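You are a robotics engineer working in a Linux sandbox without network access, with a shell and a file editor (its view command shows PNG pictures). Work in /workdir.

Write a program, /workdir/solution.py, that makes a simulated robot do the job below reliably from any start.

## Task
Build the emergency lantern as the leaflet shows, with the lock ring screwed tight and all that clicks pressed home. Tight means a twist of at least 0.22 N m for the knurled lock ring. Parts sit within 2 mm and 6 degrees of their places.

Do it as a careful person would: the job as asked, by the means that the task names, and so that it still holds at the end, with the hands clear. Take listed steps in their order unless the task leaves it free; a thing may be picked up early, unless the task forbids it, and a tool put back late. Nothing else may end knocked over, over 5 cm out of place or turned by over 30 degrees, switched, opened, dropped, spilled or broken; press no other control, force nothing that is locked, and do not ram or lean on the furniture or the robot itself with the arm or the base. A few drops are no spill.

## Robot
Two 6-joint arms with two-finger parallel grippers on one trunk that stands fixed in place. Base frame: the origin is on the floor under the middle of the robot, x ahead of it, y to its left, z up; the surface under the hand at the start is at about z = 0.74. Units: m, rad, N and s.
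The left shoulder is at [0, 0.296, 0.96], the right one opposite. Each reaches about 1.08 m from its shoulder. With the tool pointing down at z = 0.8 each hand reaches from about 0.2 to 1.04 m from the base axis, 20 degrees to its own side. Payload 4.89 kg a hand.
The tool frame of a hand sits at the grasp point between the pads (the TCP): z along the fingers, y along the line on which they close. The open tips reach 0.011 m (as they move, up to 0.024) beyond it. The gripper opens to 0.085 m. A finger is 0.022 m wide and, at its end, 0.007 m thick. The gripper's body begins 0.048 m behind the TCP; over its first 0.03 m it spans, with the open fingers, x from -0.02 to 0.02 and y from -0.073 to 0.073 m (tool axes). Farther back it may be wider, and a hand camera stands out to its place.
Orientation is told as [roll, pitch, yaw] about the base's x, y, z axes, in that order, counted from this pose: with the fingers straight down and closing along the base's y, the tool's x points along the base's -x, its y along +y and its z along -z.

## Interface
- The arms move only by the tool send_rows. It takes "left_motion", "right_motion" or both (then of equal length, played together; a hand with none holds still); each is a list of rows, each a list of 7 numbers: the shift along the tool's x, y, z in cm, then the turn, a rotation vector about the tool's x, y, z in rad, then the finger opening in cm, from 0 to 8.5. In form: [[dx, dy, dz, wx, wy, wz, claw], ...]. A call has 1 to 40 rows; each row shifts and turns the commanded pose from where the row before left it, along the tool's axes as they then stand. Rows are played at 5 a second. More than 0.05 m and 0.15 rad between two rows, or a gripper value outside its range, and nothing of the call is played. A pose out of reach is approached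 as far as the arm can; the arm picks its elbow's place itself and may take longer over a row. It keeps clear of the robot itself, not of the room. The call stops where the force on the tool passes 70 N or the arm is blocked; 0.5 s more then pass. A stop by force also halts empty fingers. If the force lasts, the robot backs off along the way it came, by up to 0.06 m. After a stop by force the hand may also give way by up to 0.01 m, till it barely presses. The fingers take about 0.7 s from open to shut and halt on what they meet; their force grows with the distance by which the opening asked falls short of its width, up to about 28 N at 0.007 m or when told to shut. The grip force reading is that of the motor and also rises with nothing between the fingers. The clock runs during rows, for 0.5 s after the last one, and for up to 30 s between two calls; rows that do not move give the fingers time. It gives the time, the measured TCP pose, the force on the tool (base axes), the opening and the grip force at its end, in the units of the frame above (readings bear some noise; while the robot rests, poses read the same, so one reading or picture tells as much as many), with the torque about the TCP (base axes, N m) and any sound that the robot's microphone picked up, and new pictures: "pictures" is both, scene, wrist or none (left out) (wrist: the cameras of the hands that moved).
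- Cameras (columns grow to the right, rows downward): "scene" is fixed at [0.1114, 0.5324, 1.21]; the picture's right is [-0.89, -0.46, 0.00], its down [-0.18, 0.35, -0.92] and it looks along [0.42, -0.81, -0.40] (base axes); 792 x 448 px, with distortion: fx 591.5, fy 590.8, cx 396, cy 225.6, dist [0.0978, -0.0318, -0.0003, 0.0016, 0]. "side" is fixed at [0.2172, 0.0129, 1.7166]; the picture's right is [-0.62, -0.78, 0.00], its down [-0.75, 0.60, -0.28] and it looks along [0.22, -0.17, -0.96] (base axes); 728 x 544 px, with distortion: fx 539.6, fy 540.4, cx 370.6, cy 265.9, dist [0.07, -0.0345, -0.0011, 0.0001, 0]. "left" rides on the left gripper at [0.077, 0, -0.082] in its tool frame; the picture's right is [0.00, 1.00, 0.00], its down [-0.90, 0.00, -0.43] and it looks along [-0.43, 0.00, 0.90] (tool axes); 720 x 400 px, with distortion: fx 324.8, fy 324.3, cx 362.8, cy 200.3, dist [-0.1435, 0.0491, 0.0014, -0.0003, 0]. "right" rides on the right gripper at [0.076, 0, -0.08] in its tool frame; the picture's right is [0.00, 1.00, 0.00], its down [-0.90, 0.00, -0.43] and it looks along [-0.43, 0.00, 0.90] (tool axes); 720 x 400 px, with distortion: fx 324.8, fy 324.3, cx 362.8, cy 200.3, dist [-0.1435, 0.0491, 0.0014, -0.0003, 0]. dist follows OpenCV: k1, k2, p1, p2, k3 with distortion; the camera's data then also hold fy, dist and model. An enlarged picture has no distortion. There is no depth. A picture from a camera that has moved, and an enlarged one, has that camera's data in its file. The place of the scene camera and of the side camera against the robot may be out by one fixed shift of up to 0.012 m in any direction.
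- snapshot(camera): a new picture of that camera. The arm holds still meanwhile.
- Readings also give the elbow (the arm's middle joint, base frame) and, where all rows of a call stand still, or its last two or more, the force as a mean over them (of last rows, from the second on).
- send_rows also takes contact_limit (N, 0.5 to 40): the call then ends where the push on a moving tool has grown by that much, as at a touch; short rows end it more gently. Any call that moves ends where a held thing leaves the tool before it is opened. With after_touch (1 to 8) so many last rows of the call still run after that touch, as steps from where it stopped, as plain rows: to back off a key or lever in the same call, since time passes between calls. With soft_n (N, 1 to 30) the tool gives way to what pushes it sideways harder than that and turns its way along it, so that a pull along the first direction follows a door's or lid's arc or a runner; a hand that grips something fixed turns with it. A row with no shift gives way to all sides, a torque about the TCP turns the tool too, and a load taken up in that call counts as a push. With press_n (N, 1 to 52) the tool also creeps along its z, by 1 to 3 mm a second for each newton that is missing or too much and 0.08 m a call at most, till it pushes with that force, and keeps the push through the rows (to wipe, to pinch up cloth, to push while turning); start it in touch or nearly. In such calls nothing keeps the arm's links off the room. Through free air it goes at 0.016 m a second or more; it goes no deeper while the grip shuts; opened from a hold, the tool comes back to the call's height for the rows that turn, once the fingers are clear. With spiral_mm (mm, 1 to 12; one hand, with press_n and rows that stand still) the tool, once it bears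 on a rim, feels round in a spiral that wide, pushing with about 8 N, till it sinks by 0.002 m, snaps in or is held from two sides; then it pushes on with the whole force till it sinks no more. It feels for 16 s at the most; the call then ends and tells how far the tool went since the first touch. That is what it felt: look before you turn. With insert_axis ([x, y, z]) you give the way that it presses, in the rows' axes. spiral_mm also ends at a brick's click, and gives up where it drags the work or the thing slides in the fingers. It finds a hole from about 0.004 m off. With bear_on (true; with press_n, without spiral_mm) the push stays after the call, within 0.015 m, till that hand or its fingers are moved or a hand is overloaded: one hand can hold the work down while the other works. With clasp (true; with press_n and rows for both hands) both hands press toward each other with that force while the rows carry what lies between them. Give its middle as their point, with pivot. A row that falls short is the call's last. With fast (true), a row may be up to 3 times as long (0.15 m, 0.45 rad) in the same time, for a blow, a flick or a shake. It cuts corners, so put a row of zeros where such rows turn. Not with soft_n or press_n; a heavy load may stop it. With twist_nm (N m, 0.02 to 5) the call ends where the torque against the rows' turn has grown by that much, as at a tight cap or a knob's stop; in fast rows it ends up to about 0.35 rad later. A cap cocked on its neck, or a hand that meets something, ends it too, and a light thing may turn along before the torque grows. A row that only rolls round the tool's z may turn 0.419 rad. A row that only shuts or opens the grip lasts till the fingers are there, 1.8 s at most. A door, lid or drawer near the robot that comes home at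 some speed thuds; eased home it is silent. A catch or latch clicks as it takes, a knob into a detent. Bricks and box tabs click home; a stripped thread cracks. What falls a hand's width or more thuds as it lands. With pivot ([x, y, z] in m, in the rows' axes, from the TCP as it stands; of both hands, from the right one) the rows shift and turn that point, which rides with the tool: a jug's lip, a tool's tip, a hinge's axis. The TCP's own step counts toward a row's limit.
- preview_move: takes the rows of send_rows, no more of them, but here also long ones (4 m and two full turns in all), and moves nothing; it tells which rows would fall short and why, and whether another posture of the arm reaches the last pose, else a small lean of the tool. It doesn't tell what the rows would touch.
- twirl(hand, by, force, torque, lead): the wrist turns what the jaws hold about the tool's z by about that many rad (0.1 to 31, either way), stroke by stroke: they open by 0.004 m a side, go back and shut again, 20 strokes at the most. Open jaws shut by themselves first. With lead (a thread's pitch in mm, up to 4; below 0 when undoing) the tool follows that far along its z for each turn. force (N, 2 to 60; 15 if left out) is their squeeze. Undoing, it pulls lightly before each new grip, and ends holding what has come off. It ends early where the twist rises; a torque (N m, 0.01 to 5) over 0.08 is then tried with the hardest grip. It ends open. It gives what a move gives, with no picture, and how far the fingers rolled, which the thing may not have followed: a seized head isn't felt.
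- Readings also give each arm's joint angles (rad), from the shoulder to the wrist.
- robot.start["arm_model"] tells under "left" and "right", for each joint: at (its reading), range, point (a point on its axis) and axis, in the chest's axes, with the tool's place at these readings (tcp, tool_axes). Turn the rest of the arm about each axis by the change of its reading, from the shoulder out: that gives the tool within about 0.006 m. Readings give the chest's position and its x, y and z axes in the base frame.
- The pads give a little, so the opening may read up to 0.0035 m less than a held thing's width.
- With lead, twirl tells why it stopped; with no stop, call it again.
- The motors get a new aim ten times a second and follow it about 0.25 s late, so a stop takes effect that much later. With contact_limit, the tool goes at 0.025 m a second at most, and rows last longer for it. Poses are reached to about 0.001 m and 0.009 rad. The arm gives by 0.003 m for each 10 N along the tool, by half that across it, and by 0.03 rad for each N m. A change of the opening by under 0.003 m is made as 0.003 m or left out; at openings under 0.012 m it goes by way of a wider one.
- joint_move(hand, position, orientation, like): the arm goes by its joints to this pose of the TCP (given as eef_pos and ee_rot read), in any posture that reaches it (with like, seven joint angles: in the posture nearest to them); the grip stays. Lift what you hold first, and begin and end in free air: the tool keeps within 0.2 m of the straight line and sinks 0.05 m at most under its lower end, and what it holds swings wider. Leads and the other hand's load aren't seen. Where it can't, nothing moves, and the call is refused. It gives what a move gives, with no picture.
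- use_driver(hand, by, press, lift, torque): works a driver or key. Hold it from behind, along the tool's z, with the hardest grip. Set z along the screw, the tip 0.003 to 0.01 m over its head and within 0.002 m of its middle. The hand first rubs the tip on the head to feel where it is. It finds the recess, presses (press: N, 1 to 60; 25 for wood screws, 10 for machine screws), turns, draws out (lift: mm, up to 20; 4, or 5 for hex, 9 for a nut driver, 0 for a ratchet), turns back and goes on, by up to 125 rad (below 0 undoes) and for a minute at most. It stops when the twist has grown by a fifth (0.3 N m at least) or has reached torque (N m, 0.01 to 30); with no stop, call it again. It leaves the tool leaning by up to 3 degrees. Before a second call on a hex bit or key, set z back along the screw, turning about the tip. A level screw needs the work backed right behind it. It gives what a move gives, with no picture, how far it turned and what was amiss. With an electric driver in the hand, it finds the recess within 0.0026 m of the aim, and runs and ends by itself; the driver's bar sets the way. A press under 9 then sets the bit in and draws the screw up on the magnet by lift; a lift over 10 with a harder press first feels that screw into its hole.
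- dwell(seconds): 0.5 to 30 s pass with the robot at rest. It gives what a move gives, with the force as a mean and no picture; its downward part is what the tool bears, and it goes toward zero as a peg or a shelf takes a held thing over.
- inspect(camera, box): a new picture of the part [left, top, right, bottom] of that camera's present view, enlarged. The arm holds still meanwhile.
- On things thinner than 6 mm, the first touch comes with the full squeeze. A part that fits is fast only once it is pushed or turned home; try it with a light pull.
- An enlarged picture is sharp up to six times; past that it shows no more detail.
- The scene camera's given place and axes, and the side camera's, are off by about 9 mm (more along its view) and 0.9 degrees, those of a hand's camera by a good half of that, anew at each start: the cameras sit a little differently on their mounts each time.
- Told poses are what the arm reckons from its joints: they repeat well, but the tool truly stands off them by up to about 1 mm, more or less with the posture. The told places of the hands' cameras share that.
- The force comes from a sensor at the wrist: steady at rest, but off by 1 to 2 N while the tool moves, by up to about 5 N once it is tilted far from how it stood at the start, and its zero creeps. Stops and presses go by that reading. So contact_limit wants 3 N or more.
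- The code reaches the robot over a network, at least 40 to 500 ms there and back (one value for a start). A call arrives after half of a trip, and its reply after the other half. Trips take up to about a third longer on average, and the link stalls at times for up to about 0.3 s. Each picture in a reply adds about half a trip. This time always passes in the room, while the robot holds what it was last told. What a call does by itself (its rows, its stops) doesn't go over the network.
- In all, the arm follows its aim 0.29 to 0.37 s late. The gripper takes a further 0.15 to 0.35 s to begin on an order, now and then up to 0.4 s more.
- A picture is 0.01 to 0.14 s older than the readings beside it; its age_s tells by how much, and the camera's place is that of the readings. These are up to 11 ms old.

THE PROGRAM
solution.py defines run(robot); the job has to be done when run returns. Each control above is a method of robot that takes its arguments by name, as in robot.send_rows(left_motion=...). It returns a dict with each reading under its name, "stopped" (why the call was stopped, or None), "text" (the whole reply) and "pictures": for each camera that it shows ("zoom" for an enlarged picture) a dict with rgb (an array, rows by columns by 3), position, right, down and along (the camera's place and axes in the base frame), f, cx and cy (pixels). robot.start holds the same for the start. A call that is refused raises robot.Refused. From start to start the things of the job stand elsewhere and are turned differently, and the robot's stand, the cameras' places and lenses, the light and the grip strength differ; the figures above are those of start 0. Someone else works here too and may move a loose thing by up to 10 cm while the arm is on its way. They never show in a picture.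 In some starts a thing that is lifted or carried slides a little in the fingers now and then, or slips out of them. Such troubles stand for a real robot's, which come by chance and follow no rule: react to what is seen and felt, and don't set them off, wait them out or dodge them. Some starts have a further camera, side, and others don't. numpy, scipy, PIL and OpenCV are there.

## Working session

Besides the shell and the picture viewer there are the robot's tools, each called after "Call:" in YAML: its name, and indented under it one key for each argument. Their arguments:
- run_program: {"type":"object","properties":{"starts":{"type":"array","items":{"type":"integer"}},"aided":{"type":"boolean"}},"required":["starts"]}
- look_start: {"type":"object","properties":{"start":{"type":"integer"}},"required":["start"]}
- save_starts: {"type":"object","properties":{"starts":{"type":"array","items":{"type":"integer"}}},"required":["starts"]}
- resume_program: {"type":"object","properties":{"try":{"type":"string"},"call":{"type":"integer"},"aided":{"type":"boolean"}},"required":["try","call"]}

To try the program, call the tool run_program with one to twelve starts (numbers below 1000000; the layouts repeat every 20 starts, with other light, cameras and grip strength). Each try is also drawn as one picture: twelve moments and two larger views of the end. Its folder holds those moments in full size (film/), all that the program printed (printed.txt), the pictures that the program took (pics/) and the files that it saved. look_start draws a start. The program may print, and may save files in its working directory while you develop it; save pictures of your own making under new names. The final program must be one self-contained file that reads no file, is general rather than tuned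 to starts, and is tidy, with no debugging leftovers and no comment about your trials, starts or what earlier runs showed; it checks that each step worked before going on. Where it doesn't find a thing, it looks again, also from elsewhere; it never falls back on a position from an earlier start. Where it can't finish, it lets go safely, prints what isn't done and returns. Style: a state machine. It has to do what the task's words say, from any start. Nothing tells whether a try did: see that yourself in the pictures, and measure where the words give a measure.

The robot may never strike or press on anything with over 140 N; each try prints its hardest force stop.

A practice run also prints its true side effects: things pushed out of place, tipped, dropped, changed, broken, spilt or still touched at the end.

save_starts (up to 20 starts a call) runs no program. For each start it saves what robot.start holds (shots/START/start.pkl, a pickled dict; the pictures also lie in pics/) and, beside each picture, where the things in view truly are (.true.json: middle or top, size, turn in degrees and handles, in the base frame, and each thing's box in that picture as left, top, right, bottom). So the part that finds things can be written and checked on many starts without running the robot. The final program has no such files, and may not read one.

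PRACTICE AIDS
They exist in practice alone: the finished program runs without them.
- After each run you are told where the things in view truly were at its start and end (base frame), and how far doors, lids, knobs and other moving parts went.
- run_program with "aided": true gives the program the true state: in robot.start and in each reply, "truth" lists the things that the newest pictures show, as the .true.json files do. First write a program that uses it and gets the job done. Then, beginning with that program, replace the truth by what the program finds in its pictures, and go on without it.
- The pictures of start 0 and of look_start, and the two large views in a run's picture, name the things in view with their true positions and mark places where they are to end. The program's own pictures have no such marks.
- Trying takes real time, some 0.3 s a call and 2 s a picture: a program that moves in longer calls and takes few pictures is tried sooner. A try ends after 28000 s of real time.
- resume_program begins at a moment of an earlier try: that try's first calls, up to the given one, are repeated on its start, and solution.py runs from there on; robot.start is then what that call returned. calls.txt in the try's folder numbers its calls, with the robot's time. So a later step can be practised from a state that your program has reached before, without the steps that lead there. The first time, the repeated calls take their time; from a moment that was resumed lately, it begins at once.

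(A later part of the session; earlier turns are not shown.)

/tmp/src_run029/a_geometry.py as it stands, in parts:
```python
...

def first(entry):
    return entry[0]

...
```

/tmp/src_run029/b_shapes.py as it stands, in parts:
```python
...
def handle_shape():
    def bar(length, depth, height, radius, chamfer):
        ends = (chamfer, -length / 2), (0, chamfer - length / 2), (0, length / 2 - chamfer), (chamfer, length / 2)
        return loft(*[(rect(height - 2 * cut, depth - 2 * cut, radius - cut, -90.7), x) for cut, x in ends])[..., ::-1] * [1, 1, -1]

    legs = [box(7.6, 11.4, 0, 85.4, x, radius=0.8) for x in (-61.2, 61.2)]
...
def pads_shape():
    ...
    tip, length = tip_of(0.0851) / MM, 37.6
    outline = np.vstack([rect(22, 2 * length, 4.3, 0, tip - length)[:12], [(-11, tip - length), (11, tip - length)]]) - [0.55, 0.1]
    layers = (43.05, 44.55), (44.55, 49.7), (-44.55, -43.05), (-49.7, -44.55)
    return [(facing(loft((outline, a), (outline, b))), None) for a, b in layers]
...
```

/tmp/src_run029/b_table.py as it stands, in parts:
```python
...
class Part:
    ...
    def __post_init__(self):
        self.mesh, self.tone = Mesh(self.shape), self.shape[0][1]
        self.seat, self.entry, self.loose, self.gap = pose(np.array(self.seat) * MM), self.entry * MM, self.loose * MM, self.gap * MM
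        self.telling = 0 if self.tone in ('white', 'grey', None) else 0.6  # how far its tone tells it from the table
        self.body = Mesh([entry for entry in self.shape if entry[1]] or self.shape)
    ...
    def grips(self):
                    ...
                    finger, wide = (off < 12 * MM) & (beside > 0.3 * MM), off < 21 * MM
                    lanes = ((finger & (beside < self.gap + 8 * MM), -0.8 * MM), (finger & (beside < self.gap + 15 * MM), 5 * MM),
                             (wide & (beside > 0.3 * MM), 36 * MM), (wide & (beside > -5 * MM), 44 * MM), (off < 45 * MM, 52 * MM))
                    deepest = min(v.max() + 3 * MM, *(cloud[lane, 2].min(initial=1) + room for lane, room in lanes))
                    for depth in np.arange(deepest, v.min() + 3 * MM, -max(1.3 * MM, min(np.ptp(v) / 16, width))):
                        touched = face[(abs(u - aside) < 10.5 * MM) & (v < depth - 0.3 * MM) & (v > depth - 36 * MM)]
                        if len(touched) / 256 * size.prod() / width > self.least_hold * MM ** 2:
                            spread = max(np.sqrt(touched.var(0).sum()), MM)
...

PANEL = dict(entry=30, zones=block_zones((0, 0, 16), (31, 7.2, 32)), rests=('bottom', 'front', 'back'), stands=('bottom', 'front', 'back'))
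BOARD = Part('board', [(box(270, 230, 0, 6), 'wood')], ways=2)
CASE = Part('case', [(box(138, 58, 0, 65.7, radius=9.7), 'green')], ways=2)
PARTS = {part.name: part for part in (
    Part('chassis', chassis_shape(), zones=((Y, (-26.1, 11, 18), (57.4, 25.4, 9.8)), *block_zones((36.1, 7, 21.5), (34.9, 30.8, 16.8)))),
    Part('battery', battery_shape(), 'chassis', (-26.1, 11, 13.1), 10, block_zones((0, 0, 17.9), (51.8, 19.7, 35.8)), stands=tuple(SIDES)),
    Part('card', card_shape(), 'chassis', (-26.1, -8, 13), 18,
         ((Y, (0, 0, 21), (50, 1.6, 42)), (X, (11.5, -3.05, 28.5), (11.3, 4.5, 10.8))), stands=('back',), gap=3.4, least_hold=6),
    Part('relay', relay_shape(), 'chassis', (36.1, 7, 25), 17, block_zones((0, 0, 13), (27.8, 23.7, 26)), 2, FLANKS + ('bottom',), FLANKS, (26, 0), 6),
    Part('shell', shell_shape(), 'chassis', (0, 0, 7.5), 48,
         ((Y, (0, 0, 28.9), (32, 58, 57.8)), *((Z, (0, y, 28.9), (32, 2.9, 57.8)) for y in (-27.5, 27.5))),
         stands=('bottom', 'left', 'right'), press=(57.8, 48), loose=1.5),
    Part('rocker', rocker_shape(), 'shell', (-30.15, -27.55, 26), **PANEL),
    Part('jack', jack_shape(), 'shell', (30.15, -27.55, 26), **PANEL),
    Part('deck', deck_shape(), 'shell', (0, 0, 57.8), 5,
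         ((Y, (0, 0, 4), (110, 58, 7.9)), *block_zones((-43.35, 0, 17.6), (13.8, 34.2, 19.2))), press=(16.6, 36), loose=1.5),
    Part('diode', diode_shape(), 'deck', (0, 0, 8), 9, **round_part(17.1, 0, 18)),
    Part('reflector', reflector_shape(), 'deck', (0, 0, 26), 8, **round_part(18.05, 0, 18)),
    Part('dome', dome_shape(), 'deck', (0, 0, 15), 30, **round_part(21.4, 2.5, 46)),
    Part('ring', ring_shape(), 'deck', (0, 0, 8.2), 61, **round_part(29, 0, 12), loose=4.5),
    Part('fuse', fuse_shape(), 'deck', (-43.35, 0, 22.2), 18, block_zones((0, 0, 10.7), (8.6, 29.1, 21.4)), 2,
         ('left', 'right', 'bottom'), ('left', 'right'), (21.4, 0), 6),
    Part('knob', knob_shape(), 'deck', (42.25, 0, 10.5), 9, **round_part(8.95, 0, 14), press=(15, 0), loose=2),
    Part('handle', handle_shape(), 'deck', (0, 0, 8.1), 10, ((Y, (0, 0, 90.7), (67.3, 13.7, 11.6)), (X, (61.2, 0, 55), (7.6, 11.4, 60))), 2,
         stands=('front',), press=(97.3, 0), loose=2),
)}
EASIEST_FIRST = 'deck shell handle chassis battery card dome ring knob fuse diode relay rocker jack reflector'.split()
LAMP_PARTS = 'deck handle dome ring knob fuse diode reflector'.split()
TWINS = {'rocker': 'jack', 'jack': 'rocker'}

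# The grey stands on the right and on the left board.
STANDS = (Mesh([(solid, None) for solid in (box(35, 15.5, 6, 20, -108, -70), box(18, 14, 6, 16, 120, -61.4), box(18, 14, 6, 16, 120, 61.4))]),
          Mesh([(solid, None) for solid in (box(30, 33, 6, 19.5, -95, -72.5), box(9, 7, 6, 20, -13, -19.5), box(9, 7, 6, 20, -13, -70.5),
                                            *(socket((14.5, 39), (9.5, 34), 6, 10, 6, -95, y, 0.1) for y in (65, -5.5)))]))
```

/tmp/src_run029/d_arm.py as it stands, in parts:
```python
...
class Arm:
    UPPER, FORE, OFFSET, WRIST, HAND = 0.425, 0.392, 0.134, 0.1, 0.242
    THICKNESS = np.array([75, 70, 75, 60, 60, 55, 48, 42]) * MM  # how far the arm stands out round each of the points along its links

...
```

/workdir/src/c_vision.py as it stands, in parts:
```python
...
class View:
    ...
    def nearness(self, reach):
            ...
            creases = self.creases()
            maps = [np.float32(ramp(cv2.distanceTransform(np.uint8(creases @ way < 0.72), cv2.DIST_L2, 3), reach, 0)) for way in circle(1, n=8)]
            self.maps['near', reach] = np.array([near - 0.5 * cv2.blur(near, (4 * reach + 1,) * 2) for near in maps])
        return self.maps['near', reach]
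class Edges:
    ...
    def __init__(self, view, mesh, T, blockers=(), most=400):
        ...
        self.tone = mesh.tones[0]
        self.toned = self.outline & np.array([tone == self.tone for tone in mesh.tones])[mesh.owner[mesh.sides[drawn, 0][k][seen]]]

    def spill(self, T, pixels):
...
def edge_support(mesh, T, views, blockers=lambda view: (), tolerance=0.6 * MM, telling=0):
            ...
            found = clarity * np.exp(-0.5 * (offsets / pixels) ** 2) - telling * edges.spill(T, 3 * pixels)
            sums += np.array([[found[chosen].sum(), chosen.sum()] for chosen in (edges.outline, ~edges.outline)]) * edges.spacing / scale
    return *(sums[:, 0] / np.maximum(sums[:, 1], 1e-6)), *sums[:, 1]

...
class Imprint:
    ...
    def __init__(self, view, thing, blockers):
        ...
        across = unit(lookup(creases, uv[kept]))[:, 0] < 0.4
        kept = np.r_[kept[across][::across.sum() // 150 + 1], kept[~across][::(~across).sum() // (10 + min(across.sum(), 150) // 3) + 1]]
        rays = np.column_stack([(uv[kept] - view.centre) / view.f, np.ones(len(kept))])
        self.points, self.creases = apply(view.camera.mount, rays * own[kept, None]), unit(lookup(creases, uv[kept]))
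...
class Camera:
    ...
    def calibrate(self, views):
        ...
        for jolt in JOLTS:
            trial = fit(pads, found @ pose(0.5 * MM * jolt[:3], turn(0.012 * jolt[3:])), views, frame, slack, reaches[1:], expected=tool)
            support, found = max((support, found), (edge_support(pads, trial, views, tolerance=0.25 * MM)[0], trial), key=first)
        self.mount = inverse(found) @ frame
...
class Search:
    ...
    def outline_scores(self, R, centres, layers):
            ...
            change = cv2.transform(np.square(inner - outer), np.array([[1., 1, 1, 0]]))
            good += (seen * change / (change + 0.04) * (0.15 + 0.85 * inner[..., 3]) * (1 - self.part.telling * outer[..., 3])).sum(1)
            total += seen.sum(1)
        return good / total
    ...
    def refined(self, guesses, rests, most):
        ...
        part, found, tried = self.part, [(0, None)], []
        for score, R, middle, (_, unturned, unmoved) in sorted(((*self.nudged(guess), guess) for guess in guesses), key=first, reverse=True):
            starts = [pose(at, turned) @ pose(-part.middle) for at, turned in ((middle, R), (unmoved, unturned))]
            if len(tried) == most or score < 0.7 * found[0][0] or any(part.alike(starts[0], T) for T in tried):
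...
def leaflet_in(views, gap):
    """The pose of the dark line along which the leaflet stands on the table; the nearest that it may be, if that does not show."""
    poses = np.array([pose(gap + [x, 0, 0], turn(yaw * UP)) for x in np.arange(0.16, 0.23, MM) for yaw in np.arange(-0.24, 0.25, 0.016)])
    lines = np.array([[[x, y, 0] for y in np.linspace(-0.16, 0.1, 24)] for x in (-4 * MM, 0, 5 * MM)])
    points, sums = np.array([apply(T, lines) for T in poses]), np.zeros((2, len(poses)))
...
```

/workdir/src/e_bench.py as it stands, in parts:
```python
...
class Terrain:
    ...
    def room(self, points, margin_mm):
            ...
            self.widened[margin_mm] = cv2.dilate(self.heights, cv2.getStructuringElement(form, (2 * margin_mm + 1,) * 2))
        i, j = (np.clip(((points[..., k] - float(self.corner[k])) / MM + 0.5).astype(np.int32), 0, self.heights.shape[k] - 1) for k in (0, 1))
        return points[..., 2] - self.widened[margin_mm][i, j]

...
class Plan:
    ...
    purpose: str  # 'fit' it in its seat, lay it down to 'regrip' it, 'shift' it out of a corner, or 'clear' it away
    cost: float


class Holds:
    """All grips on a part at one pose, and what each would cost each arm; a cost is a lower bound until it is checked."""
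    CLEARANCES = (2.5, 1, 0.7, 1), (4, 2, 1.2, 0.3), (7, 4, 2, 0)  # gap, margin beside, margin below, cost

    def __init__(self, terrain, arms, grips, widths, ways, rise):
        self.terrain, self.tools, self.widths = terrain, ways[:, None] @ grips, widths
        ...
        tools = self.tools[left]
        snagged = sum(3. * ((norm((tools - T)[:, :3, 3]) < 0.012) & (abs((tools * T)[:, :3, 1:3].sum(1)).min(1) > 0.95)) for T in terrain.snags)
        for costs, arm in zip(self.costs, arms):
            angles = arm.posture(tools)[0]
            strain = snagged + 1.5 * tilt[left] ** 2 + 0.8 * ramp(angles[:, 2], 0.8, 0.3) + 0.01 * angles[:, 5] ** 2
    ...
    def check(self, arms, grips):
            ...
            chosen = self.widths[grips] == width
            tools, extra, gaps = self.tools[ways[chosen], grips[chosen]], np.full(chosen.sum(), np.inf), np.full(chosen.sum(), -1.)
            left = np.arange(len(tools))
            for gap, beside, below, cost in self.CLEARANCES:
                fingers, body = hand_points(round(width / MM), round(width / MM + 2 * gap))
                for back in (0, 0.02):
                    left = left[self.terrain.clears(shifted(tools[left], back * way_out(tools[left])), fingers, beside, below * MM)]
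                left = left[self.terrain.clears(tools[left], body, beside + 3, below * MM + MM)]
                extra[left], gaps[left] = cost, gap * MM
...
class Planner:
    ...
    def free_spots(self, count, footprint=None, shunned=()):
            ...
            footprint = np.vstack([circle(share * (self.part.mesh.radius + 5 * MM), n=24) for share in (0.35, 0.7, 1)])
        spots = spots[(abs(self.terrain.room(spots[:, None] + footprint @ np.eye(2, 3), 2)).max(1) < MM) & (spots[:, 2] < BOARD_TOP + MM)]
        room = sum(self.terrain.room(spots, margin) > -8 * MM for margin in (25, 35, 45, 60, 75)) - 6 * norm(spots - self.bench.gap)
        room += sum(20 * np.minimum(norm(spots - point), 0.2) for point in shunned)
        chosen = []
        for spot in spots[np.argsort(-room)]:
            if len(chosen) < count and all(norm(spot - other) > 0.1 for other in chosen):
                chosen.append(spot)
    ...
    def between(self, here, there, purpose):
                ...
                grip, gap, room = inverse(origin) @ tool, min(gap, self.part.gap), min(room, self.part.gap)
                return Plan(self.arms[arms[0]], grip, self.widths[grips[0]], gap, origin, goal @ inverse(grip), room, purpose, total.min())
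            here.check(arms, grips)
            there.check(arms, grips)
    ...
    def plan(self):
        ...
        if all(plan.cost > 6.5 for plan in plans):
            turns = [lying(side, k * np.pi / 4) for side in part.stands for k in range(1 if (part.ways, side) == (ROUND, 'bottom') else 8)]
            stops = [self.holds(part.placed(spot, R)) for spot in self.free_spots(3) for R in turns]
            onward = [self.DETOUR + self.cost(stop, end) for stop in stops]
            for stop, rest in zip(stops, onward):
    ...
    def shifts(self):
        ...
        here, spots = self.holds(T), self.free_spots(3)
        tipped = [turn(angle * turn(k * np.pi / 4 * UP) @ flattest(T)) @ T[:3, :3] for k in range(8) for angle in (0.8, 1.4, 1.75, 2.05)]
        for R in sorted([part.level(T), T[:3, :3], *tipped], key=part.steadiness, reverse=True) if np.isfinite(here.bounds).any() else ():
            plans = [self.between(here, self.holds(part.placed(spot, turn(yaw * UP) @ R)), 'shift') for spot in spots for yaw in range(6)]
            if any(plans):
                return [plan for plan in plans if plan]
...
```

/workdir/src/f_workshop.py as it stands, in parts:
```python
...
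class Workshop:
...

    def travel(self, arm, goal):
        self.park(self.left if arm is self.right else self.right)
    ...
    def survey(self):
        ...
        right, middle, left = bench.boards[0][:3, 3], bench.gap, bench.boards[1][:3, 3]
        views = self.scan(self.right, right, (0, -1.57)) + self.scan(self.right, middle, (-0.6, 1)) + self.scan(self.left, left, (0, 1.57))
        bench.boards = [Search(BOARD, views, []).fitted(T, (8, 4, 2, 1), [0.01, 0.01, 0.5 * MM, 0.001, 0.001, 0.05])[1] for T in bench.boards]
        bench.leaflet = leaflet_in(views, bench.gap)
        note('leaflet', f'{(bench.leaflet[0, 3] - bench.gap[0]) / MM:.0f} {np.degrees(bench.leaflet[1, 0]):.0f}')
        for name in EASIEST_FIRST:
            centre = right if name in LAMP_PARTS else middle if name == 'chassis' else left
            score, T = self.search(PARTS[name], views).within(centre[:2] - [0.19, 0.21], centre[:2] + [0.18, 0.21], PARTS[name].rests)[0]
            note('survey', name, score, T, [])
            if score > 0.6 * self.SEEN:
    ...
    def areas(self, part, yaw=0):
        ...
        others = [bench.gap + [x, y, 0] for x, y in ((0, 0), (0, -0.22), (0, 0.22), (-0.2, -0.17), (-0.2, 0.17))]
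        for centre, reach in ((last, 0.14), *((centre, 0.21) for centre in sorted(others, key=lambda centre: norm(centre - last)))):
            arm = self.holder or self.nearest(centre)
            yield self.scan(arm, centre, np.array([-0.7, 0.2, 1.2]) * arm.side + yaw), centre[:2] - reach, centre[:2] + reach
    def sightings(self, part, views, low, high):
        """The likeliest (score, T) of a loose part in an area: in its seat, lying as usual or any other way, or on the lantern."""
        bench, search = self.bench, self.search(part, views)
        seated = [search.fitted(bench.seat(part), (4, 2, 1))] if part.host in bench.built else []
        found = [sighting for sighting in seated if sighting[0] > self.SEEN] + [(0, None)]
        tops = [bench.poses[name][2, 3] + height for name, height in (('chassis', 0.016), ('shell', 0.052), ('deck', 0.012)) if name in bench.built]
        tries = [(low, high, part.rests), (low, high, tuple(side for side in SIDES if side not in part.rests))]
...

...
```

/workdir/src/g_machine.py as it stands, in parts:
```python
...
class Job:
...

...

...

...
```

```bash
cd /workdir && cat > /tmp/tidy.py <<'EOF'
exec(open('/workdir/dev/sub.py').read())
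# ---- machine
sub('a_geometry.py','''def first(entry):''','''SETBACKS = Trouble, ValueError, LookupError, cv2.error  # the last three come of pictures that show too little to fit to


def first(entry):''')
sub('g_machine.py','''    ATTEMPTS = 3  # how often a part in the hand is brought to its place before it is put back and taken anew
''','''    ATTEMPTS = 2  # how often a part in the hand is brought to its place before it is put back and taken anew
    TIME_ALLOWED = 5400  # seconds until the job is given up
''')
sub('g_machine.py','''        while state:
            self.visits[state.__name__, self.part] += 1
            if self.visits[state.__name__, self.part] > self.PATIENCE:
                state = self.finish
            try:
                state = state()
            except (Trouble, ValueError, LookupError, cv2.error) as trouble:
''','''        while state:
            self.visits[state.__name__, self.part] += 1
            if self.visits[state.__name__, self.part] > self.PATIENCE or self.shop.link.reply['clock'] > self.TIME_ALLOWED:
                state = self.finish
            try:
                state = state()
            except SETBACKS as trouble:
''')
sub('g_machine.py','''        if self.attempts > self.ATTEMPTS:
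            self.plan.place, self.plan.room, self.plan.purpose = self.plan.origin, self.plan.gap, 'shift'
''','''        if self.attempts > self.ATTEMPTS:
            self.plan.call_off()
''')
between('g_machine.py','''    def finish(self):''','''        undone = [name''','''    def put_back(self):
        if self.shop.holder:
            self.plan.call_off()
            self.shop.set_down(self.plan)

    def finish(self):
        """Lets go of whatever is still held, clears the hands away, and tells what is left undone."""
        for step in (self.put_back, self.shop.let_go, self.shop.stand_back):
            try:
                step()
            except SETBACKS as trouble:
                print(f'finish: {trouble}')
''')
sub('e_bench.py','''    cost: float


class Holds:''','''    cost: float

    def call_off(self):
        """From now on the part is to go back where it came from."""
        self.place, self.room, self.purpose = self.origin, self.gap, 'shift'


class Holds:''')
sub('f_workshop.py','''    def travel(self, arm, goal):''','''    def stand_back(self):
        for arm in self.arms if self.bench.boards else ():
            self.park(arm)

    def travel(self, arm, goal):''')
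sub('f_workshop.py','''    def push(self, arm, level, force):''','''    def let_go(self):
        """Lowers whatever is still held until it rests on something, and opens the hand."""
        arm = self.holder
        if arm:
            arm.feel(raised(arm.aimed, TABLE - arm.aimed[2, 3]), 4, 4 * MM)
            self.release(arm, 5 * MM)

    def push(self, arm, level, force):''')
sub('g_machine.py','''        distances = {name: norm((T - bench.poses[self.part.name])[:3, 3]) for name, T in bench.poses.items() if name not in bench.built}
''','''        here = bench.poses[self.part.name]
        distances = {name: apart(T, here)[0] for name, T in bench.poses.items() if name not in bench.built}
''')
# ---- shapes
sub('b_shapes.py','''        return loft(*[(rect(height - 2 * cut, depth - 2 * cut, radius - cut, -90.7), x) for cut, x in ends])[..., ::-1] * [1, 1, -1]
''','''        sections = [(rect(height - 2 * cut, depth - 2 * cut, radius - cut, -90.7), x) for cut, x in ends]
        return loft(*sections)[..., ::-1] * [1, 1, -1]
''')
sub('b_shapes.py','''    outline = np.vstack([rect(22, 2 * length, 4.3, 0, tip - length)[:12], [(-11, tip - length), (11, tip - length)]]) - [0.55, 0.1]
''','''    root = tip - length
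    outline = np.vstack([rect(22, 2 * length, 4.3, 0, root)[:12], [(-11, root), (11, root)]]) - [0.55, 0.1]
''')
# ---- table
sub('b_table.py','''        self.seat, self.entry, self.loose, self.gap = pose(np.array(self.seat) * MM), self.entry * MM, self.loose * MM, self.gap * MM
''','''        self.seat = pose(np.array(self.seat) * MM)
        self.entry, self.loose, self.gap = self.entry * MM, self.loose * MM, self.gap * MM
''')
sub('b_table.py','''                    lanes = ((finger & (beside < self.gap + 8 * MM), -0.8 * MM), (finger & (beside < self.gap + 15 * MM), 5 * MM),
                             (wide & (beside > 0.3 * MM), 36 * MM), (wide & (beside > -5 * MM), 44 * MM), (off < 45 * MM, 52 * MM))
''','''                    lanes = ((finger & (beside < self.gap + 8 * MM), -0.8 * MM),
                             (finger & (beside < self.gap + 15 * MM), 5 * MM),
                             (wide & (beside > 0.3 * MM), 36 * MM),
                             (wide & (beside > -5 * MM), 44 * MM),
                             (off < 45 * MM, 52 * MM))
''')
between('b_table.py','PANEL = dict(','EASIEST_FIRST','''PANEL = dict(entry=30, zones=block_zones((0, 0, 16), (31, 7.2, 32)),
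             rests=('bottom', 'front', 'back'), stands=('bottom', 'front', 'back'))
BOARD = Part('board', [(box(270, 230, 0, 6), 'wood')], ways=2)
CASE = Part('case', [(box(138, 58, 0, 65.7, radius=9.7), 'green')], ways=2)

# In the order of the leaflet.
PARTS = {part.name: part for part in (
    Part('chassis', chassis_shape(),
         zones=((Y, (-26.1, 11, 18), (57.4, 25.4, 9.8)), *block_zones((36.1, 7, 21.5), (34.9, 30.8, 16.8)))),
    Part('battery', battery_shape(), 'chassis', (-26.1, 11, 13.1), entry=10,
         zones=block_zones((0, 0, 17.9), (51.8, 19.7, 35.8)), stands=tuple(SIDES)),
    Part('card', card_shape(), 'chassis', (-26.1, -8, 13), entry=18,
         zones=((Y, (0, 0, 21), (50, 1.6, 42)), (X, (11.5, -3.05, 28.5), (11.3, 4.5, 10.8))),
         stands=('back',), gap=3.4, least_hold=6),
    Part('relay', relay_shape(), 'chassis', (36.1, 7, 25), entry=17,
         zones=block_zones((0, 0, 13), (27.8, 23.7, 26)),
         ways=2, rests=FLANKS + ('bottom',), stands=FLANKS, press=(26, 0), loose=6),
    Part('shell', shell_shape(), 'chassis', (0, 0, 7.5), entry=48,
         zones=((Y, (0, 0, 28.9), (32, 58, 57.8)), *((Z, (0, y, 28.9), (32, 2.9, 57.8)) for y in (-27.5, 27.5))),
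         stands=('bottom', 'left', 'right'), press=(57.8, 48), loose=1.5),
    Part('rocker', rocker_shape(), 'shell', (-30.15, -27.55, 26), **PANEL),
    Part('jack', jack_shape(), 'shell', (30.15, -27.55, 26), **PANEL),
    Part('deck', deck_shape(), 'shell', (0, 0, 57.8), entry=5,
         zones=((Y, (0, 0, 4), (110, 58, 7.9)), *block_zones((-43.35, 0, 17.6), (13.8, 34.2, 19.2))),
         press=(16.6, 36), loose=1.5),
    Part('diode', diode_shape(), 'deck', (0, 0, 8), entry=9, **round_part(17.1, 0, 18)),
    Part('reflector', reflector_shape(), 'deck', (0, 0, 26), entry=8, **round_part(18.05, 0, 18)),
    Part('dome', dome_shape(), 'deck', (0, 0, 15), entry=30, **round_part(21.4, 2.5, 46)),
    Part('ring', ring_shape(), 'deck', (0, 0, 8.2), entry=61, **round_part(29, 0, 12), loose=4.5),
    Part('fuse', fuse_shape(), 'deck', (-43.35, 0, 22.2), entry=18,
         zones=block_zones((0, 0, 10.7), (8.6, 29.1, 21.4)),
         ways=2, rests=('left', 'right', 'bottom'), stands=('left', 'right'), press=(21.4, 0), loose=6),
    Part('knob', knob_shape(), 'deck', (42.25, 0, 10.5), entry=9, **round_part(8.95, 0, 14), press=(15, 0), loose=2),
    Part('handle', handle_shape(), 'deck', (0, 0, 8.1), entry=10,
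         zones=((Y, (0, 0, 90.7), (67.3, 13.7, 11.6)), (X, (61.2, 0, 55), (7.6, 11.4, 60))),
         ways=2, stands=('front',), press=(97.3, 0), loose=2),
)}
''')
s=open('/workdir/src/b_table.py').read()
i=s.index('STANDS = (Mesh(')
s=s[:i]+'''STANDS = tuple(Mesh([(solid, None) for solid in solids]) for solids in (
    [box(35, 15.5, 6, 20, -108, -70), box(18, 14, 6, 16, 120, -61.4), box(18, 14, 6, 16, 120, 61.4)],
    [box(30, 33, 6, 19.5, -95, -72.5), box(9, 7, 6, 20, -13, -19.5), box(9, 7, 6, 20, -13, -70.5),
     *(socket((14.5, 39), (9.5, 34), 6, 10, 6, -95, y, 0.1) for y in (65, -5.5))]))


'''
open('/workdir/src/b_table.py','w').write(s)
# ---- vision
sub('c_vision.py','''            maps = [np.float32(ramp(cv2.distanceTransform(np.uint8(creases @ way < 0.72), cv2.DIST_L2, 3), reach, 0)) for way in circle(1, n=8)]
''','''            distances = [cv2.distanceTransform(np.uint8(creases @ way < 0.72), cv2.DIST_L2, 3) for way in circle(1, n=8)]
            maps = [np.float32(ramp(distance, reach, 0)) for distance in distances]
''')
sub('c_vision.py','''        self.toned = self.outline & np.array([tone == self.tone for tone in mesh.tones])[mesh.owner[mesh.sides[drawn, 0][k][seen]]]
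''','''        owners = mesh.owner[mesh.sides[drawn, 0][k][seen]]
        self.toned = self.outline & np.array([tone == self.tone for tone in mesh.tones])[owners]
''')
sub('c_vision.py','''            sums += np.array([[found[chosen].sum(), chosen.sum()] for chosen in (edges.outline, ~edges.outline)]) * edges.spacing / scale
''','''            counts = np.array([[found[chosen].sum(), chosen.sum()] for chosen in (edges.outline, ~edges.outline)])
            sums += counts * edges.spacing / scale
''')
sub('c_vision.py','''        kept = np.r_[kept[across][::across.sum() // 150 + 1], kept[~across][::(~across).sum() // (10 + min(across.sum(), 150) // 3) + 1]]
''','''        allowed = 10 + min(across.sum(), 150) // 3
        kept = np.r_[kept[across][::across.sum() // 150 + 1], kept[~across][::(~across).sum() // allowed + 1]]
''')
sub('c_vision.py','''            trial = fit(pads, found @ pose(0.5 * MM * jolt[:3], turn(0.012 * jolt[3:])), views, frame, slack, reaches[1:], expected=tool)
''','''            jolted = found @ pose(0.5 * MM * jolt[:3], turn(0.012 * jolt[3:]))
            trial = fit(pads, jolted, views, frame, slack, reaches[1:], expected=tool)
''')
sub('c_vision.py','''            good += (seen * change / (change + 0.04) * (0.15 + 0.85 * inner[..., 3]) * (1 - self.part.telling * outer[..., 3])).sum(1)
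''','''            contrast = seen * change / (change + 0.04)
            good += (contrast * (0.15 + 0.85 * inner[..., 3]) * (1 - self.part.telling * outer[..., 3])).sum(1)
''')
sub('c_vision.py','''        for score, R, middle, (_, unturned, unmoved) in sorted(((*self.nudged(guess), guess) for guess in guesses), key=first, reverse=True):
''','''        nudged = [(*self.nudged(guess), guess) for guess in guesses]
        for score, R, middle, (_, unturned, unmoved) in sorted(nudged, key=first, reverse=True):
''')
sub('c_vision.py','''    """The pose of the dark line along which the leaflet stands on the table; the nearest that it may be, if that does not show."""
    poses = np.array([pose(gap + [x, 0, 0], turn(yaw * UP)) for x in np.arange(0.16, 0.23, MM) for yaw in np.arange(-0.24, 0.25, 0.016)])
''','''    """The pose of the dark line along which the leaflet stands; the nearest that it may be, if that does not show."""
    poses = np.array([pose(gap + [x, 0, 0], turn(yaw * UP))
                      for x in np.arange(0.16, 0.23, MM) for yaw in np.arange(-0.24, 0.25, 0.016)])
''')
# ---- arm
sub('d_arm.py','''  # how far the arm stands out round each of the points along its links''','''  # how far the arm stands out round the points along its links''')
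# ---- bench
sub('e_bench.py','''        i, j = (np.clip(((points[..., k] - float(self.corner[k])) / MM + 0.5).astype(np.int32), 0, self.heights.shape[k] - 1) for k in (0, 1))
''','''        i, j = (np.clip(((points[..., k] - float(self.corner[k])) / MM + 0.5).astype(np.int32), 0, cells - 1)
                for k, cells in enumerate(self.heights.shape))
''')
sub('e_bench.py','''        snagged = sum(3. * ((norm((tools - T)[:, :3, 3]) < 0.012) & (abs((tools * T)[:, :3, 1:3].sum(1)).min(1) > 0.95)) for T in terrain.snags)
''','''        snagged = sum(3. * ((norm((tools - T)[:, :3, 3]) < 0.012) & (abs((tools * T)[:, :3, 1:3].sum(1)).min(1) > 0.95))
                      for T in terrain.snags)
''')
sub('e_bench.py','''            tools, extra, gaps = self.tools[ways[chosen], grips[chosen]], np.full(chosen.sum(), np.inf), np.full(chosen.sum(), -1.)
            left = np.arange(len(tools))
''','''            tools = self.tools[ways[chosen], grips[chosen]]
            left, extra, gaps = np.arange(len(tools)), np.full(len(tools), np.inf), np.full(len(tools), -1.)
''')
sub('e_bench.py','''                    left = left[self.terrain.clears(shifted(tools[left], back * way_out(tools[left])), fingers, beside, below * MM)]
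''','''                    backed = shifted(tools[left], back * way_out(tools[left]))
                    left = left[self.terrain.clears(backed, fingers, beside, below * MM)]
''')
sub('e_bench.py','''        spots = spots[(abs(self.terrain.room(spots[:, None] + footprint @ np.eye(2, 3), 2)).max(1) < MM) & (spots[:, 2] < BOARD_TOP + MM)]
        room = sum(self.terrain.room(spots, margin) > -8 * MM for margin in (25, 35, 45, 60, 75)) - 6 * norm(spots - self.bench.gap)
        room += sum(20 * np.minimum(norm(spots - point), 0.2) for point in shunned)
        chosen = []
        for spot in spots[np.argsort(-room)]:
''','''        level = abs(self.terrain.room(spots[:, None] + footprint @ np.eye(2, 3), 2)).max(1) < MM
        spots = spots[level & (spots[:, 2] < BOARD_TOP + MM)]
        room = sum(self.terrain.room(spots, margin) > -8 * MM for margin in (25, 35, 45, 60, 75))
        merit = room - 6 * norm(spots - self.bench.gap) + sum(20 * np.minimum(norm(spots - point), 0.2) for point in shunned)
        chosen = []
        for spot in spots[np.argsort(-merit)]:
''')
sub('e_bench.py','''                return Plan(self.arms[arms[0]], grip, self.widths[grips[0]], gap, origin, goal @ inverse(grip), room, purpose, total.min())
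''','''                arm, width = self.arms[arms[0]], self.widths[grips[0]]
                return Plan(arm, grip, width, gap, origin, goal @ inverse(grip), room, purpose, total.min())
''')
sub('e_bench.py','''            turns = [lying(side, k * np.pi / 4) for side in part.stands for k in range(1 if (part.ways, side) == (ROUND, 'bottom') else 8)]
''','''            turns = [lying(side, k * np.pi / 4) for side in part.stands
                     for k in range(1 if (part.ways, side) == (ROUND, 'bottom') else 8)]
''')
sub('e_bench.py','''        tipped = [turn(angle * turn(k * np.pi / 4 * UP) @ flattest(T)) @ T[:3, :3] for k in range(8) for angle in (0.8, 1.4, 1.75, 2.05)]
        for R in sorted([part.level(T), T[:3, :3], *tipped], key=part.steadiness, reverse=True) if np.isfinite(here.bounds).any() else ():
            plans = [self.between(here, self.holds(part.placed(spot, turn(yaw * UP) @ R)), 'shift') for spot in spots for yaw in range(6)]
''','''        if not np.isfinite(here.bounds).any():
            return []
        tipped = [turn(angle * turn(k * np.pi / 4 * UP) @ flattest(T)) @ T[:3, :3]
                  for k in range(8) for angle in (0.8, 1.4, 1.75, 2.05)]
        for R in sorted([part.level(T), T[:3, :3], *tipped], key=part.steadiness, reverse=True):
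            places = [part.placed(spot, turn(yaw * UP) @ R) for spot in spots for yaw in range(6)]
            plans = [self.between(here, self.holds(place), 'shift') for place in places]
''')
# ---- workshop
sub('f_workshop.py','''        views = self.scan(self.right, right, (0, -1.57)) + self.scan(self.right, middle, (-0.6, 1)) + self.scan(self.left, left, (0, 1.57))
        bench.boards = [Search(BOARD, views, []).fitted(T, (8, 4, 2, 1), [0.01, 0.01, 0.5 * MM, 0.001, 0.001, 0.05])[1] for T in bench.boards]
''','''        views = self.scan(self.right, right, (0, -1.57)) + self.scan(self.right, middle, (-0.6, 1))
        views += self.scan(self.left, left, (0, 1.57))
        slack = [0.01, 0.01, 0.5 * MM, 0.001, 0.001, 0.05]
        bench.boards = [Search(BOARD, views, []).fitted(T, (8, 4, 2, 1), slack)[1] for T in bench.boards]
''')
sub('f_workshop.py','''            centre = right if name in LAMP_PARTS else middle if name == 'chassis' else left
            score, T = self.search(PARTS[name], views).within(centre[:2] - [0.19, 0.21], centre[:2] + [0.18, 0.21], PARTS[name].rests)[0]
''','''            part, centre = PARTS[name], (right if name in LAMP_PARTS else middle if name == 'chassis' else left)[:2]
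            score, T = self.search(part, views).within(centre - [0.19, 0.21], centre + [0.18, 0.21], part.rests)[0]
''')
sub('f_workshop.py','''        for centre, reach in ((last, 0.14), *((centre, 0.21) for centre in sorted(others, key=lambda centre: norm(centre - last)))):
''','''        others.sort(key=lambda centre: norm(centre - last))
        for centre, reach in [(last, 0.14)] + [(centre, 0.21) for centre in others]:
''')
sub('f_workshop.py','''        """The likeliest (score, T) of a loose part in an area: in its seat, lying as usual or any other way, or on the lantern."""
''','''        """The likeliest (score, T) of a loose part in an area: in its seat, lying any way, or on top of the lantern."""
''')
sub('f_workshop.py','''        tops = [bench.poses[name][2, 3] + height for name, height in (('chassis', 0.016), ('shell', 0.052), ('deck', 0.012)) if name in bench.built]
''','''        tops = [bench.poses[name][2, 3] + height
                for name, height in (('chassis', 0.016), ('shell', 0.052), ('deck', 0.012)) if name in bench.built]
''')
sub('f_workshop.py','''        """Poses from which the hand's camera sees a part close up, from sides as different as can be; the first one shows its face."""
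''','''        """Poses from which the hand's camera sees a part close up, from sides as different as can be; one shows its face."""
''')
sub('f_workshop.py','''        costs = np.array([0.5 * (0.35 - lean) + 4 * back + 2 * abs(aside) for _, lean, back, aside in options]) + (sight.min(1) < 0)
''','''        costs = np.array([0.5 * (0.35 - lean) + 4 * back + 2 * abs(aside) for _, lean, back, aside in options])
        costs += sight.min(1) < 0
''')
sub('f_workshop.py','''        tools = np.array([shifted(hover, 0.05 * UP + x * ahead + y * aside) for y in (0, -0.06, 0.06) for x in (-0.03, 0.02, -0.07, 0.06)])
''','''        tools = np.array([shifted(hover, 0.05 * UP + x * ahead + y * aside)
                          for y in (0, -0.06, 0.06) for x in (-0.03, 0.02, -0.07, 0.06)])
''')
sub('f_workshop.py','''            search, frame, slack = self.search(part, [view]), view.tool @ pose(0.012 * UP), (0.12 * MM, 0.15 * MM, 0.08 * MM, 0.002, 0.003, 0.002)
''','''            search, frame = self.search(part, [view]), view.tool @ pose(0.012 * UP)
            slack = 0.12 * MM, 0.15 * MM, 0.08 * MM, 0.002, 0.003, 0.002
''')
sub('f_workshop.py','''                 for tools in options for arm in self.arms if terrain.reachable(arm, np.vstack([tools, raised(tools, 0.06)])).all()]
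''','''                 for tools in options for arm in self.arms
                 if terrain.reachable(arm, np.vstack([tools, raised(tools, 0.06)])).all()]
''')
sub('f_workshop.py','''        score, T = max((score + 0.15, T), *(search.fitted(raised(expected, rise), (4, 2, 1, 0.5)) for rise in (0, 5 * MM)), key=first)
''','''        rivals = [search.fitted(raised(expected, rise), (4, 2, 1, 0.5)) for rise in (0, 5 * MM)]
        score, T = max((score + 0.15, T), *rivals, key=first)
''')
EOF
python3 /tmp/tidy.py && dev/build.sh final && python3 dev/names.py; awk 'length($0)>130 {print FNR": "$0}' solution.py; wc -l solution.py; sed -n 265,330p src/c_vision.py; cat src/b_shapes.py | sed -n 90,136p
```

```text
2244 solution.py
        around = np.array([[0, 0], [1, 0], [-1, 0], [0, 1], [0, -1]])
        own, others = (np.min([view.depths(uv + reach * step, faces) for step in around], 0)
                       for faces, reach in ((view.faces([thing]), 2.5), (view.faces(blockers), 7)))
        kept = np.flatnonzero(own < others)
        # A slide shows at the edges that run across the picture, so those come first.
        across = unit(lookup(creases, uv[kept]))[:, 0] < 0.4
        allowed = 10 + min(across.sum(), 150) // 3
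        kept = np.r_[kept[across][::across.sum() // 150 + 1], kept[~across][::(~across).sum() // allowed + 1]]
        rays = np.column_stack([(uv[kept] - view.centre) / view.f, np.ones(len(kept))])
        self.points, self.creases = apply(view.camera.mount, rays * own[kept, None]), unit(lookup(creases, uv[kept]))
        self.down = -view.tool[2, :3]

    def follow(self, view, others):
        """How the part has slid along the pads and turned between them since the last look, or None if it has not."""
        eye = inverse(view.camera.mount)
        shown = ~view.hidden(apply(eye, self.points), view.faces(others))
        down, self.down = unit((self.down - view.tool[2, :3]) * [1, 0, 1]), -view.tool[2, :3]
        if shown.sum() < max(12, 0.6 * len(shown)):
            return None
        creases, points, middle = view.creases(), self.points[shown], self.points.mean(0)

        def best_of(shifts, angles):
            """One picture tells little along the line of sight, so a short slide under the part's own weight is preferred."""
            found, along = [], shifts @ down
            doubt = (0.008 * np.maximum(along, -3 * along) + 0.025 * norm(shifts - along[:, None] * down)) / MM
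            for angle in angles:
                turned = pose(middle, turn([0, angle, 0])) @ pose(-middle)
                uv = view.pixels(np.float32(apply(eye @ turned, points)) + np.float32(shifts @ eye[:3, :3].T)[:, None])
                scores = (lookup(creases, uv) * self.creases[shown]).sum(2).mean(1)
                k = np.argmax(scores - doubt)
                found.append((scores[k] - doubt[k] - 0.7 * abs(angle), scores[k], shifts[k], angle, shifted(turned, shifts[k])))
            return max(found, key=first)[1:]

        grid, steps = np.mgrid[-30:31, :1, -30:55].reshape(3, -1).T, np.arange(-10, 11)
        unmoved = best_of(grid[abs(grid).max(1) < 3] * 0.06 * MM, [0])[0]
        _, shift, angle, _ = best_of(grid * 0.3 * MM, steps * 0.025)
        score, _, _, move = best_of(shift + grid[abs(grid).max(1) < 12] * 0.1 * MM, angle + steps * 0.004)
        pixels = norm(view.pixels(apply(eye @ move, points)) - view.pixels(apply(eye, points))).mean()
        note('imprint', f'{unmoved:.2f} {score:.2f} {pixels:.1f}px {((apply(move, middle) - middle) / MM).round(1)} {np.degrees(twist(move)[4]):.1f}')
        if score < max(0.25, unmoved + 0.12) or pixels < 2.5:
            return None
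        self.points = apply(move, self.points)
        return move


class Camera:
    """Where a hand camera truly sits, and what the table's grey looks like to it."""

    def __init__(self):
        self.mount = pose([0.0768, 0, -0.081], turn([0, -0.4467, 0]) @ turn([0, 0, np.pi / 2]))
        self.grey = np.full(3, 160.)

    def balance(self, rgb):
        """Takes the grey from the bright, least warm part of a picture of the table."""
        colours = np.log(cv2.resize(rgb, None, fx=0.2, fy=0.2, interpolation=cv2.INTER_AREA).reshape(-1, 3) + 12.)
        colours = colours[colours.min(1) > np.percentile(colours.min(1), 45)]
        cool = colours[:, 2] - colours[:, 0]
        low, high = np.percentile(cool, [60, 95])
        self.grey = 0.9 * np.exp(np.median(colours[(cool >= low) & (cool <= high)], 0)) - 12

    def calibrate(self, views):
        """Corrects the mount with pictures of the wide open finger pads; returns how well they fit."""
        pads, tool, frame = Mesh(pads_shape()), views[0].tool, views[0].pose
        shifts = np.mgrid[-16:17, -16:17, -26:27:2].reshape(3, -1).T * MM
        scores = np.zeros((len(shifts), 4))
        for view in views:


def knob_shape():
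    return [(lathe((3.1, 9), (3.1, 0), (8.85, 0), (8.85, 14.1), (8, 15), n=24), 'orange')]


def handle_shape():
    def bar(length, depth, height, radius, chamfer):
        ends = (chamfer, -length / 2), (0, chamfer - length / 2), (0, length / 2 - chamfer), (chamfer, length / 2)
        sections = [(rect(height - 2 * cut, depth - 2 * cut, radius - cut, -90.7), x) for cut, x in ends]
        return loft(*sections)[..., ::-1] * [1, 1, -1]

    legs = [box(7.6, 11.4, 0, 85.4, x, radius=0.8) for x in (-61.2, 61.2)]
    return [(solid, 'dark') for solid in legs + [bar(130.3, 11.4, 11.2, 2, 1.8), bar(67.3, 13.7, 12.5, 3, 0.3)]]


def tip_of(opening):
    """How far the finger tips stand out beyond the TCP."""
    return np.sqrt(0.0575 ** 2 - (opening / 2 - 0.0057) ** 2) - 0.0335


def pads_shape():
    """The finger pads of the wide open gripper, in the tool's frame."""
    tip, length = tip_of(0.0851) / MM, 37.6
    root = tip - length
    outline = np.vstack([rect(22, 2 * length, 4.3, 0, root)[:12], [(-11, root), (11, root)]]) - [0.55, 0.1]
    layers = (43.05, 44.55), (44.55, 49.7), (-44.55, -43.05), (-49.7, -44.55)
    return [(facing(loft((outline, a), (outline, b))), None) for a, b in layers]


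@lru_cache(None)
def gripper_mesh(opening_mm):
    """The gripper as blocks in the tool's frame."""
    def link(a, b, half_width, half_thickness):
        along = unit(np.subtract(b, a))
        across = np.array([-along[1], along[0]]) * half_thickness
        a, b = a - 0.7 * half_thickness * along, b + 0.7 * half_thickness * along
        outline = np.array([a - across, b - across, b + across, a + across])
        return loft((outline, -half_width), (outline, half_width))[..., [2, 0, 1]]
    y, tip, share = opening_mm / 2, tip_of(opening_mm * MM) / MM, opening_mm / 85
    knuckle, heel, crank = (y + 8, tip - 42), (y + 27, tip - 49), (55 + 13 * share, -62 - 24 * share)
    finger = [box(22, 7.5, tip - 38, tip, 0, y + 3.75), box(22, 6, tip - 38, tip - 6, 0, y + 10.5),
              link(knuckle, heel, 14, 6.5), link((11, -77), knuckle, 19.5, 6), link(heel, crank, 13, 6.5)]
    body = [loft((rect(40, 84), -102), (rect(40, 84), -78), (rect(40, 42), -48)),
            lathe((39, -150), (39, -101), n=12), box(60, 34, -128, -82, 68), box(26, 36, -121, -82, -44)]
    return Mesh([(solid, None) for solid in finger + [solid * [-1, -1, 1] for solid in finger] + body])
```

```bash
cd /workdir && cat dev/names.py; cat > /tmp/unused.py <<'EOF'
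import ast
t=ast.parse(open('/workdir/solution.py').read())
for f in ast.walk(t):
    if isinstance(f,ast.FunctionDef):
        st={n.id for n in ast.walk(f) if isinstance(n,ast.Name) and isinstance(n.ctx,ast.Store)}|{a.arg for a in f.args.args}
        ld={n.id for n in ast.walk(f) if isinstance(n,ast.Name) and isinstance(n.ctx,ast.Load)}
        u=st-ld-{'_','self'}
        if u: print(f.name,f.lineno,u)
EOF
python3 /tmp/unused.py
cat > /tmp/cmp.py <<'EOF'
import glob,numpy as np
def ld(d):
    g={'note':lambda *a:None}; exec(''.join(open(f).read() for f in sorted(glob.glob(d+'/*.py'))),g); return g
a,b=ld('/tmp/src_run029'),ld('/workdir/src')
for n in a['PARTS']:
    p,q=a['PARTS'][n],b['PARTS'][n]
    for k in 'host entry zones ways rests stands press loose gap least_hold'.split(): assert getattr(p,k)==getattr(q,k),(n,k)
    assert (p.seat==q.seat).all() and (p.mesh.points==q.mesh.points).all()
    assert all(np.array_equal(x,y) for x,y in zip(p.grips,q.grips))
assert list(a['PARTS'])==list(b['PARTS'])
assert all((x.points==y.points).all() for x,y in zip(a['STANDS'],b['STANDS']))
assert np.allclose(a['Mesh'](a['pads_shape']()).points,b['Mesh'](b['pads_shape']()).points)
print('tables equal')
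EOF
python3 /tmp/cmp.py; cat /tmp/t66.py | head -40; cat /tmp/t4.py | head -30
```

```text
import ast,builtins,symtable,sys,re
src=open('/workdir/solution.py').read(); top=symtable.symtable(src,'s','exec'); defined={s.get_name() for s in top.get_symbols() if s.is_assigned() or s.is_imported() or s.is_namespace()}|set(dir(builtins))
def walk(t):
    for s in t.get_symbols():
        if s.is_global() and s.is_referenced() and s.get_name() not in defined: print('undefined',s.get_name(),'in',t.get_name())
    for c in t.get_children(): walk(c)
walk(top)
tree=ast.parse(src)
for n in ast.walk(tree):
    if isinstance(n,(ast.FunctionDef,ast.ClassDef)) and len(re.findall(r'\b'+n.name+r'\b',src))<2 and not n.name.startswith('__'): print('unused',n.name)
for n in defined-set(dir(builtins)):
    if len(re.findall(r'\b'+n+r'\b',src))<2: print('unused',n)
refit 1833 {'score'}
confirm 1841 {'score'}
check_grip 1864 {'score'}
tables equal
exec(open('/workdir/dev/lib.py').read())
class L: pass
link=L(); link.robot=L(); link.robot.start=link.reply=pickle.load(open('/workdir/shots/0/start.pkl','rb'))
arms=[Arm(link,n) for n in('left','right')]
for s in map(int,sys.argv[1:]):
    b=Bench(); b.boards=pickle.load(open(f'/tmp/boards{s}.pkl','rb')); b.poses=pickle.load(open(f'/tmp/found{s}.pkl','rb')); row=[]; t0=time.time()
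    b.leaflet=leaflet_in(calibrated(s)[0][8:],b.gap)
    for n,p in PARTS.items():
        goal=b.seat(p); pl=Planner(b,arms,p).plan()
        if not pl: row.append(n+':NONE')
        elif pl.purpose!='fit' or pl.cost>4.5 or n=='card' and s<103:
            T=b.poses[n]@pl.grip
            row.append(f"{n[:4]}:{pl.arm.name[0]}{dict(fit='',regrip='*',shift='#')[pl.purpose]}{pl.cost:.1f} t{np.degrees(np.arccos(-T[2,2].clip(-1,1))):.0f}/{np.degrees(np.arccos(-(pl.place@pl.grip)[2,2].clip(-1,1))):.0f};")
        b.poses[n]=goal; b.built.append(n)
    print(s,f'{(b.leaflet[0,3]-b.gap[0])*1000:.0f}/{np.degrees(b.leaflet[1,0]):.0f}',*row,f'{time.time()-t0:.0f}s',flush=True)
exec(open('/workdir/dev/lib.py').read())
if len(sys.argv)<2:
    for p in PARTS.values(): print(p.name,len(p.lookalikes),len(p.level_turns(p.rests)),len(p.hull),len(p.mesh.triangles))
for s in map(int,sys.argv[1:]):
    V,cams,tr=calibrated(s); B=np.array(truth_of(tr,'lamp parts')['centre']); found={}; row=[]; t0=time.time()
    for n,p in [(n,PARTS[n]) for n in EASIEST_FIRST]:
        t=time.time(); tt=truth_of(tr,n)
        side=0 if n in('deck','handle','dome','ring','knob','fuse','diode','reflector') else 1 if n=='chassis' else 2
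        C=B+[0,.217*side,0]
        S=Search(p,V[8:],[(PARTS[o].mesh,T) for o,T in found.items()])
        sc,T=S.within(C[:2]-[.19,.21],C[:2]+[.18,.21],p.rests)[0]
        if T is None: row.append(f'{n}:NONE'); continue
        found[n]=T; e=norm(apply(T,p.mesh.middle)-tt['centre'])*1000
        tilt=np.degrees(np.arccos(T[2,2])); yaw=np.degrees(np.arctan2(T[1,0],T[0,0])); dy=(yaw-tt['yaw']+180)%360-180
        if p.ways==2: dy=(dy+90)%180-90
        bad=e>4 or abs(tilt-tt['tilt'])>4 or (p.ways and abs(dy)>5 and tt['tilt']<45)
        row.append(f"{n[:4]}:{sc:.2f}"+(f"[BAD e{e:.0f} t{tilt:.0f}/{tt['tilt']} y{dy:.0f}]" if bad else '')+(f'({time.time()-t:.0f}s)' if time.time()-t>4 else ''))
    print(s,*row,f'{time.time()-t0:.0f}s',flush=True)
    pickle.dump(found,open(f'/tmp/found{s}.pkl','wb'))
```

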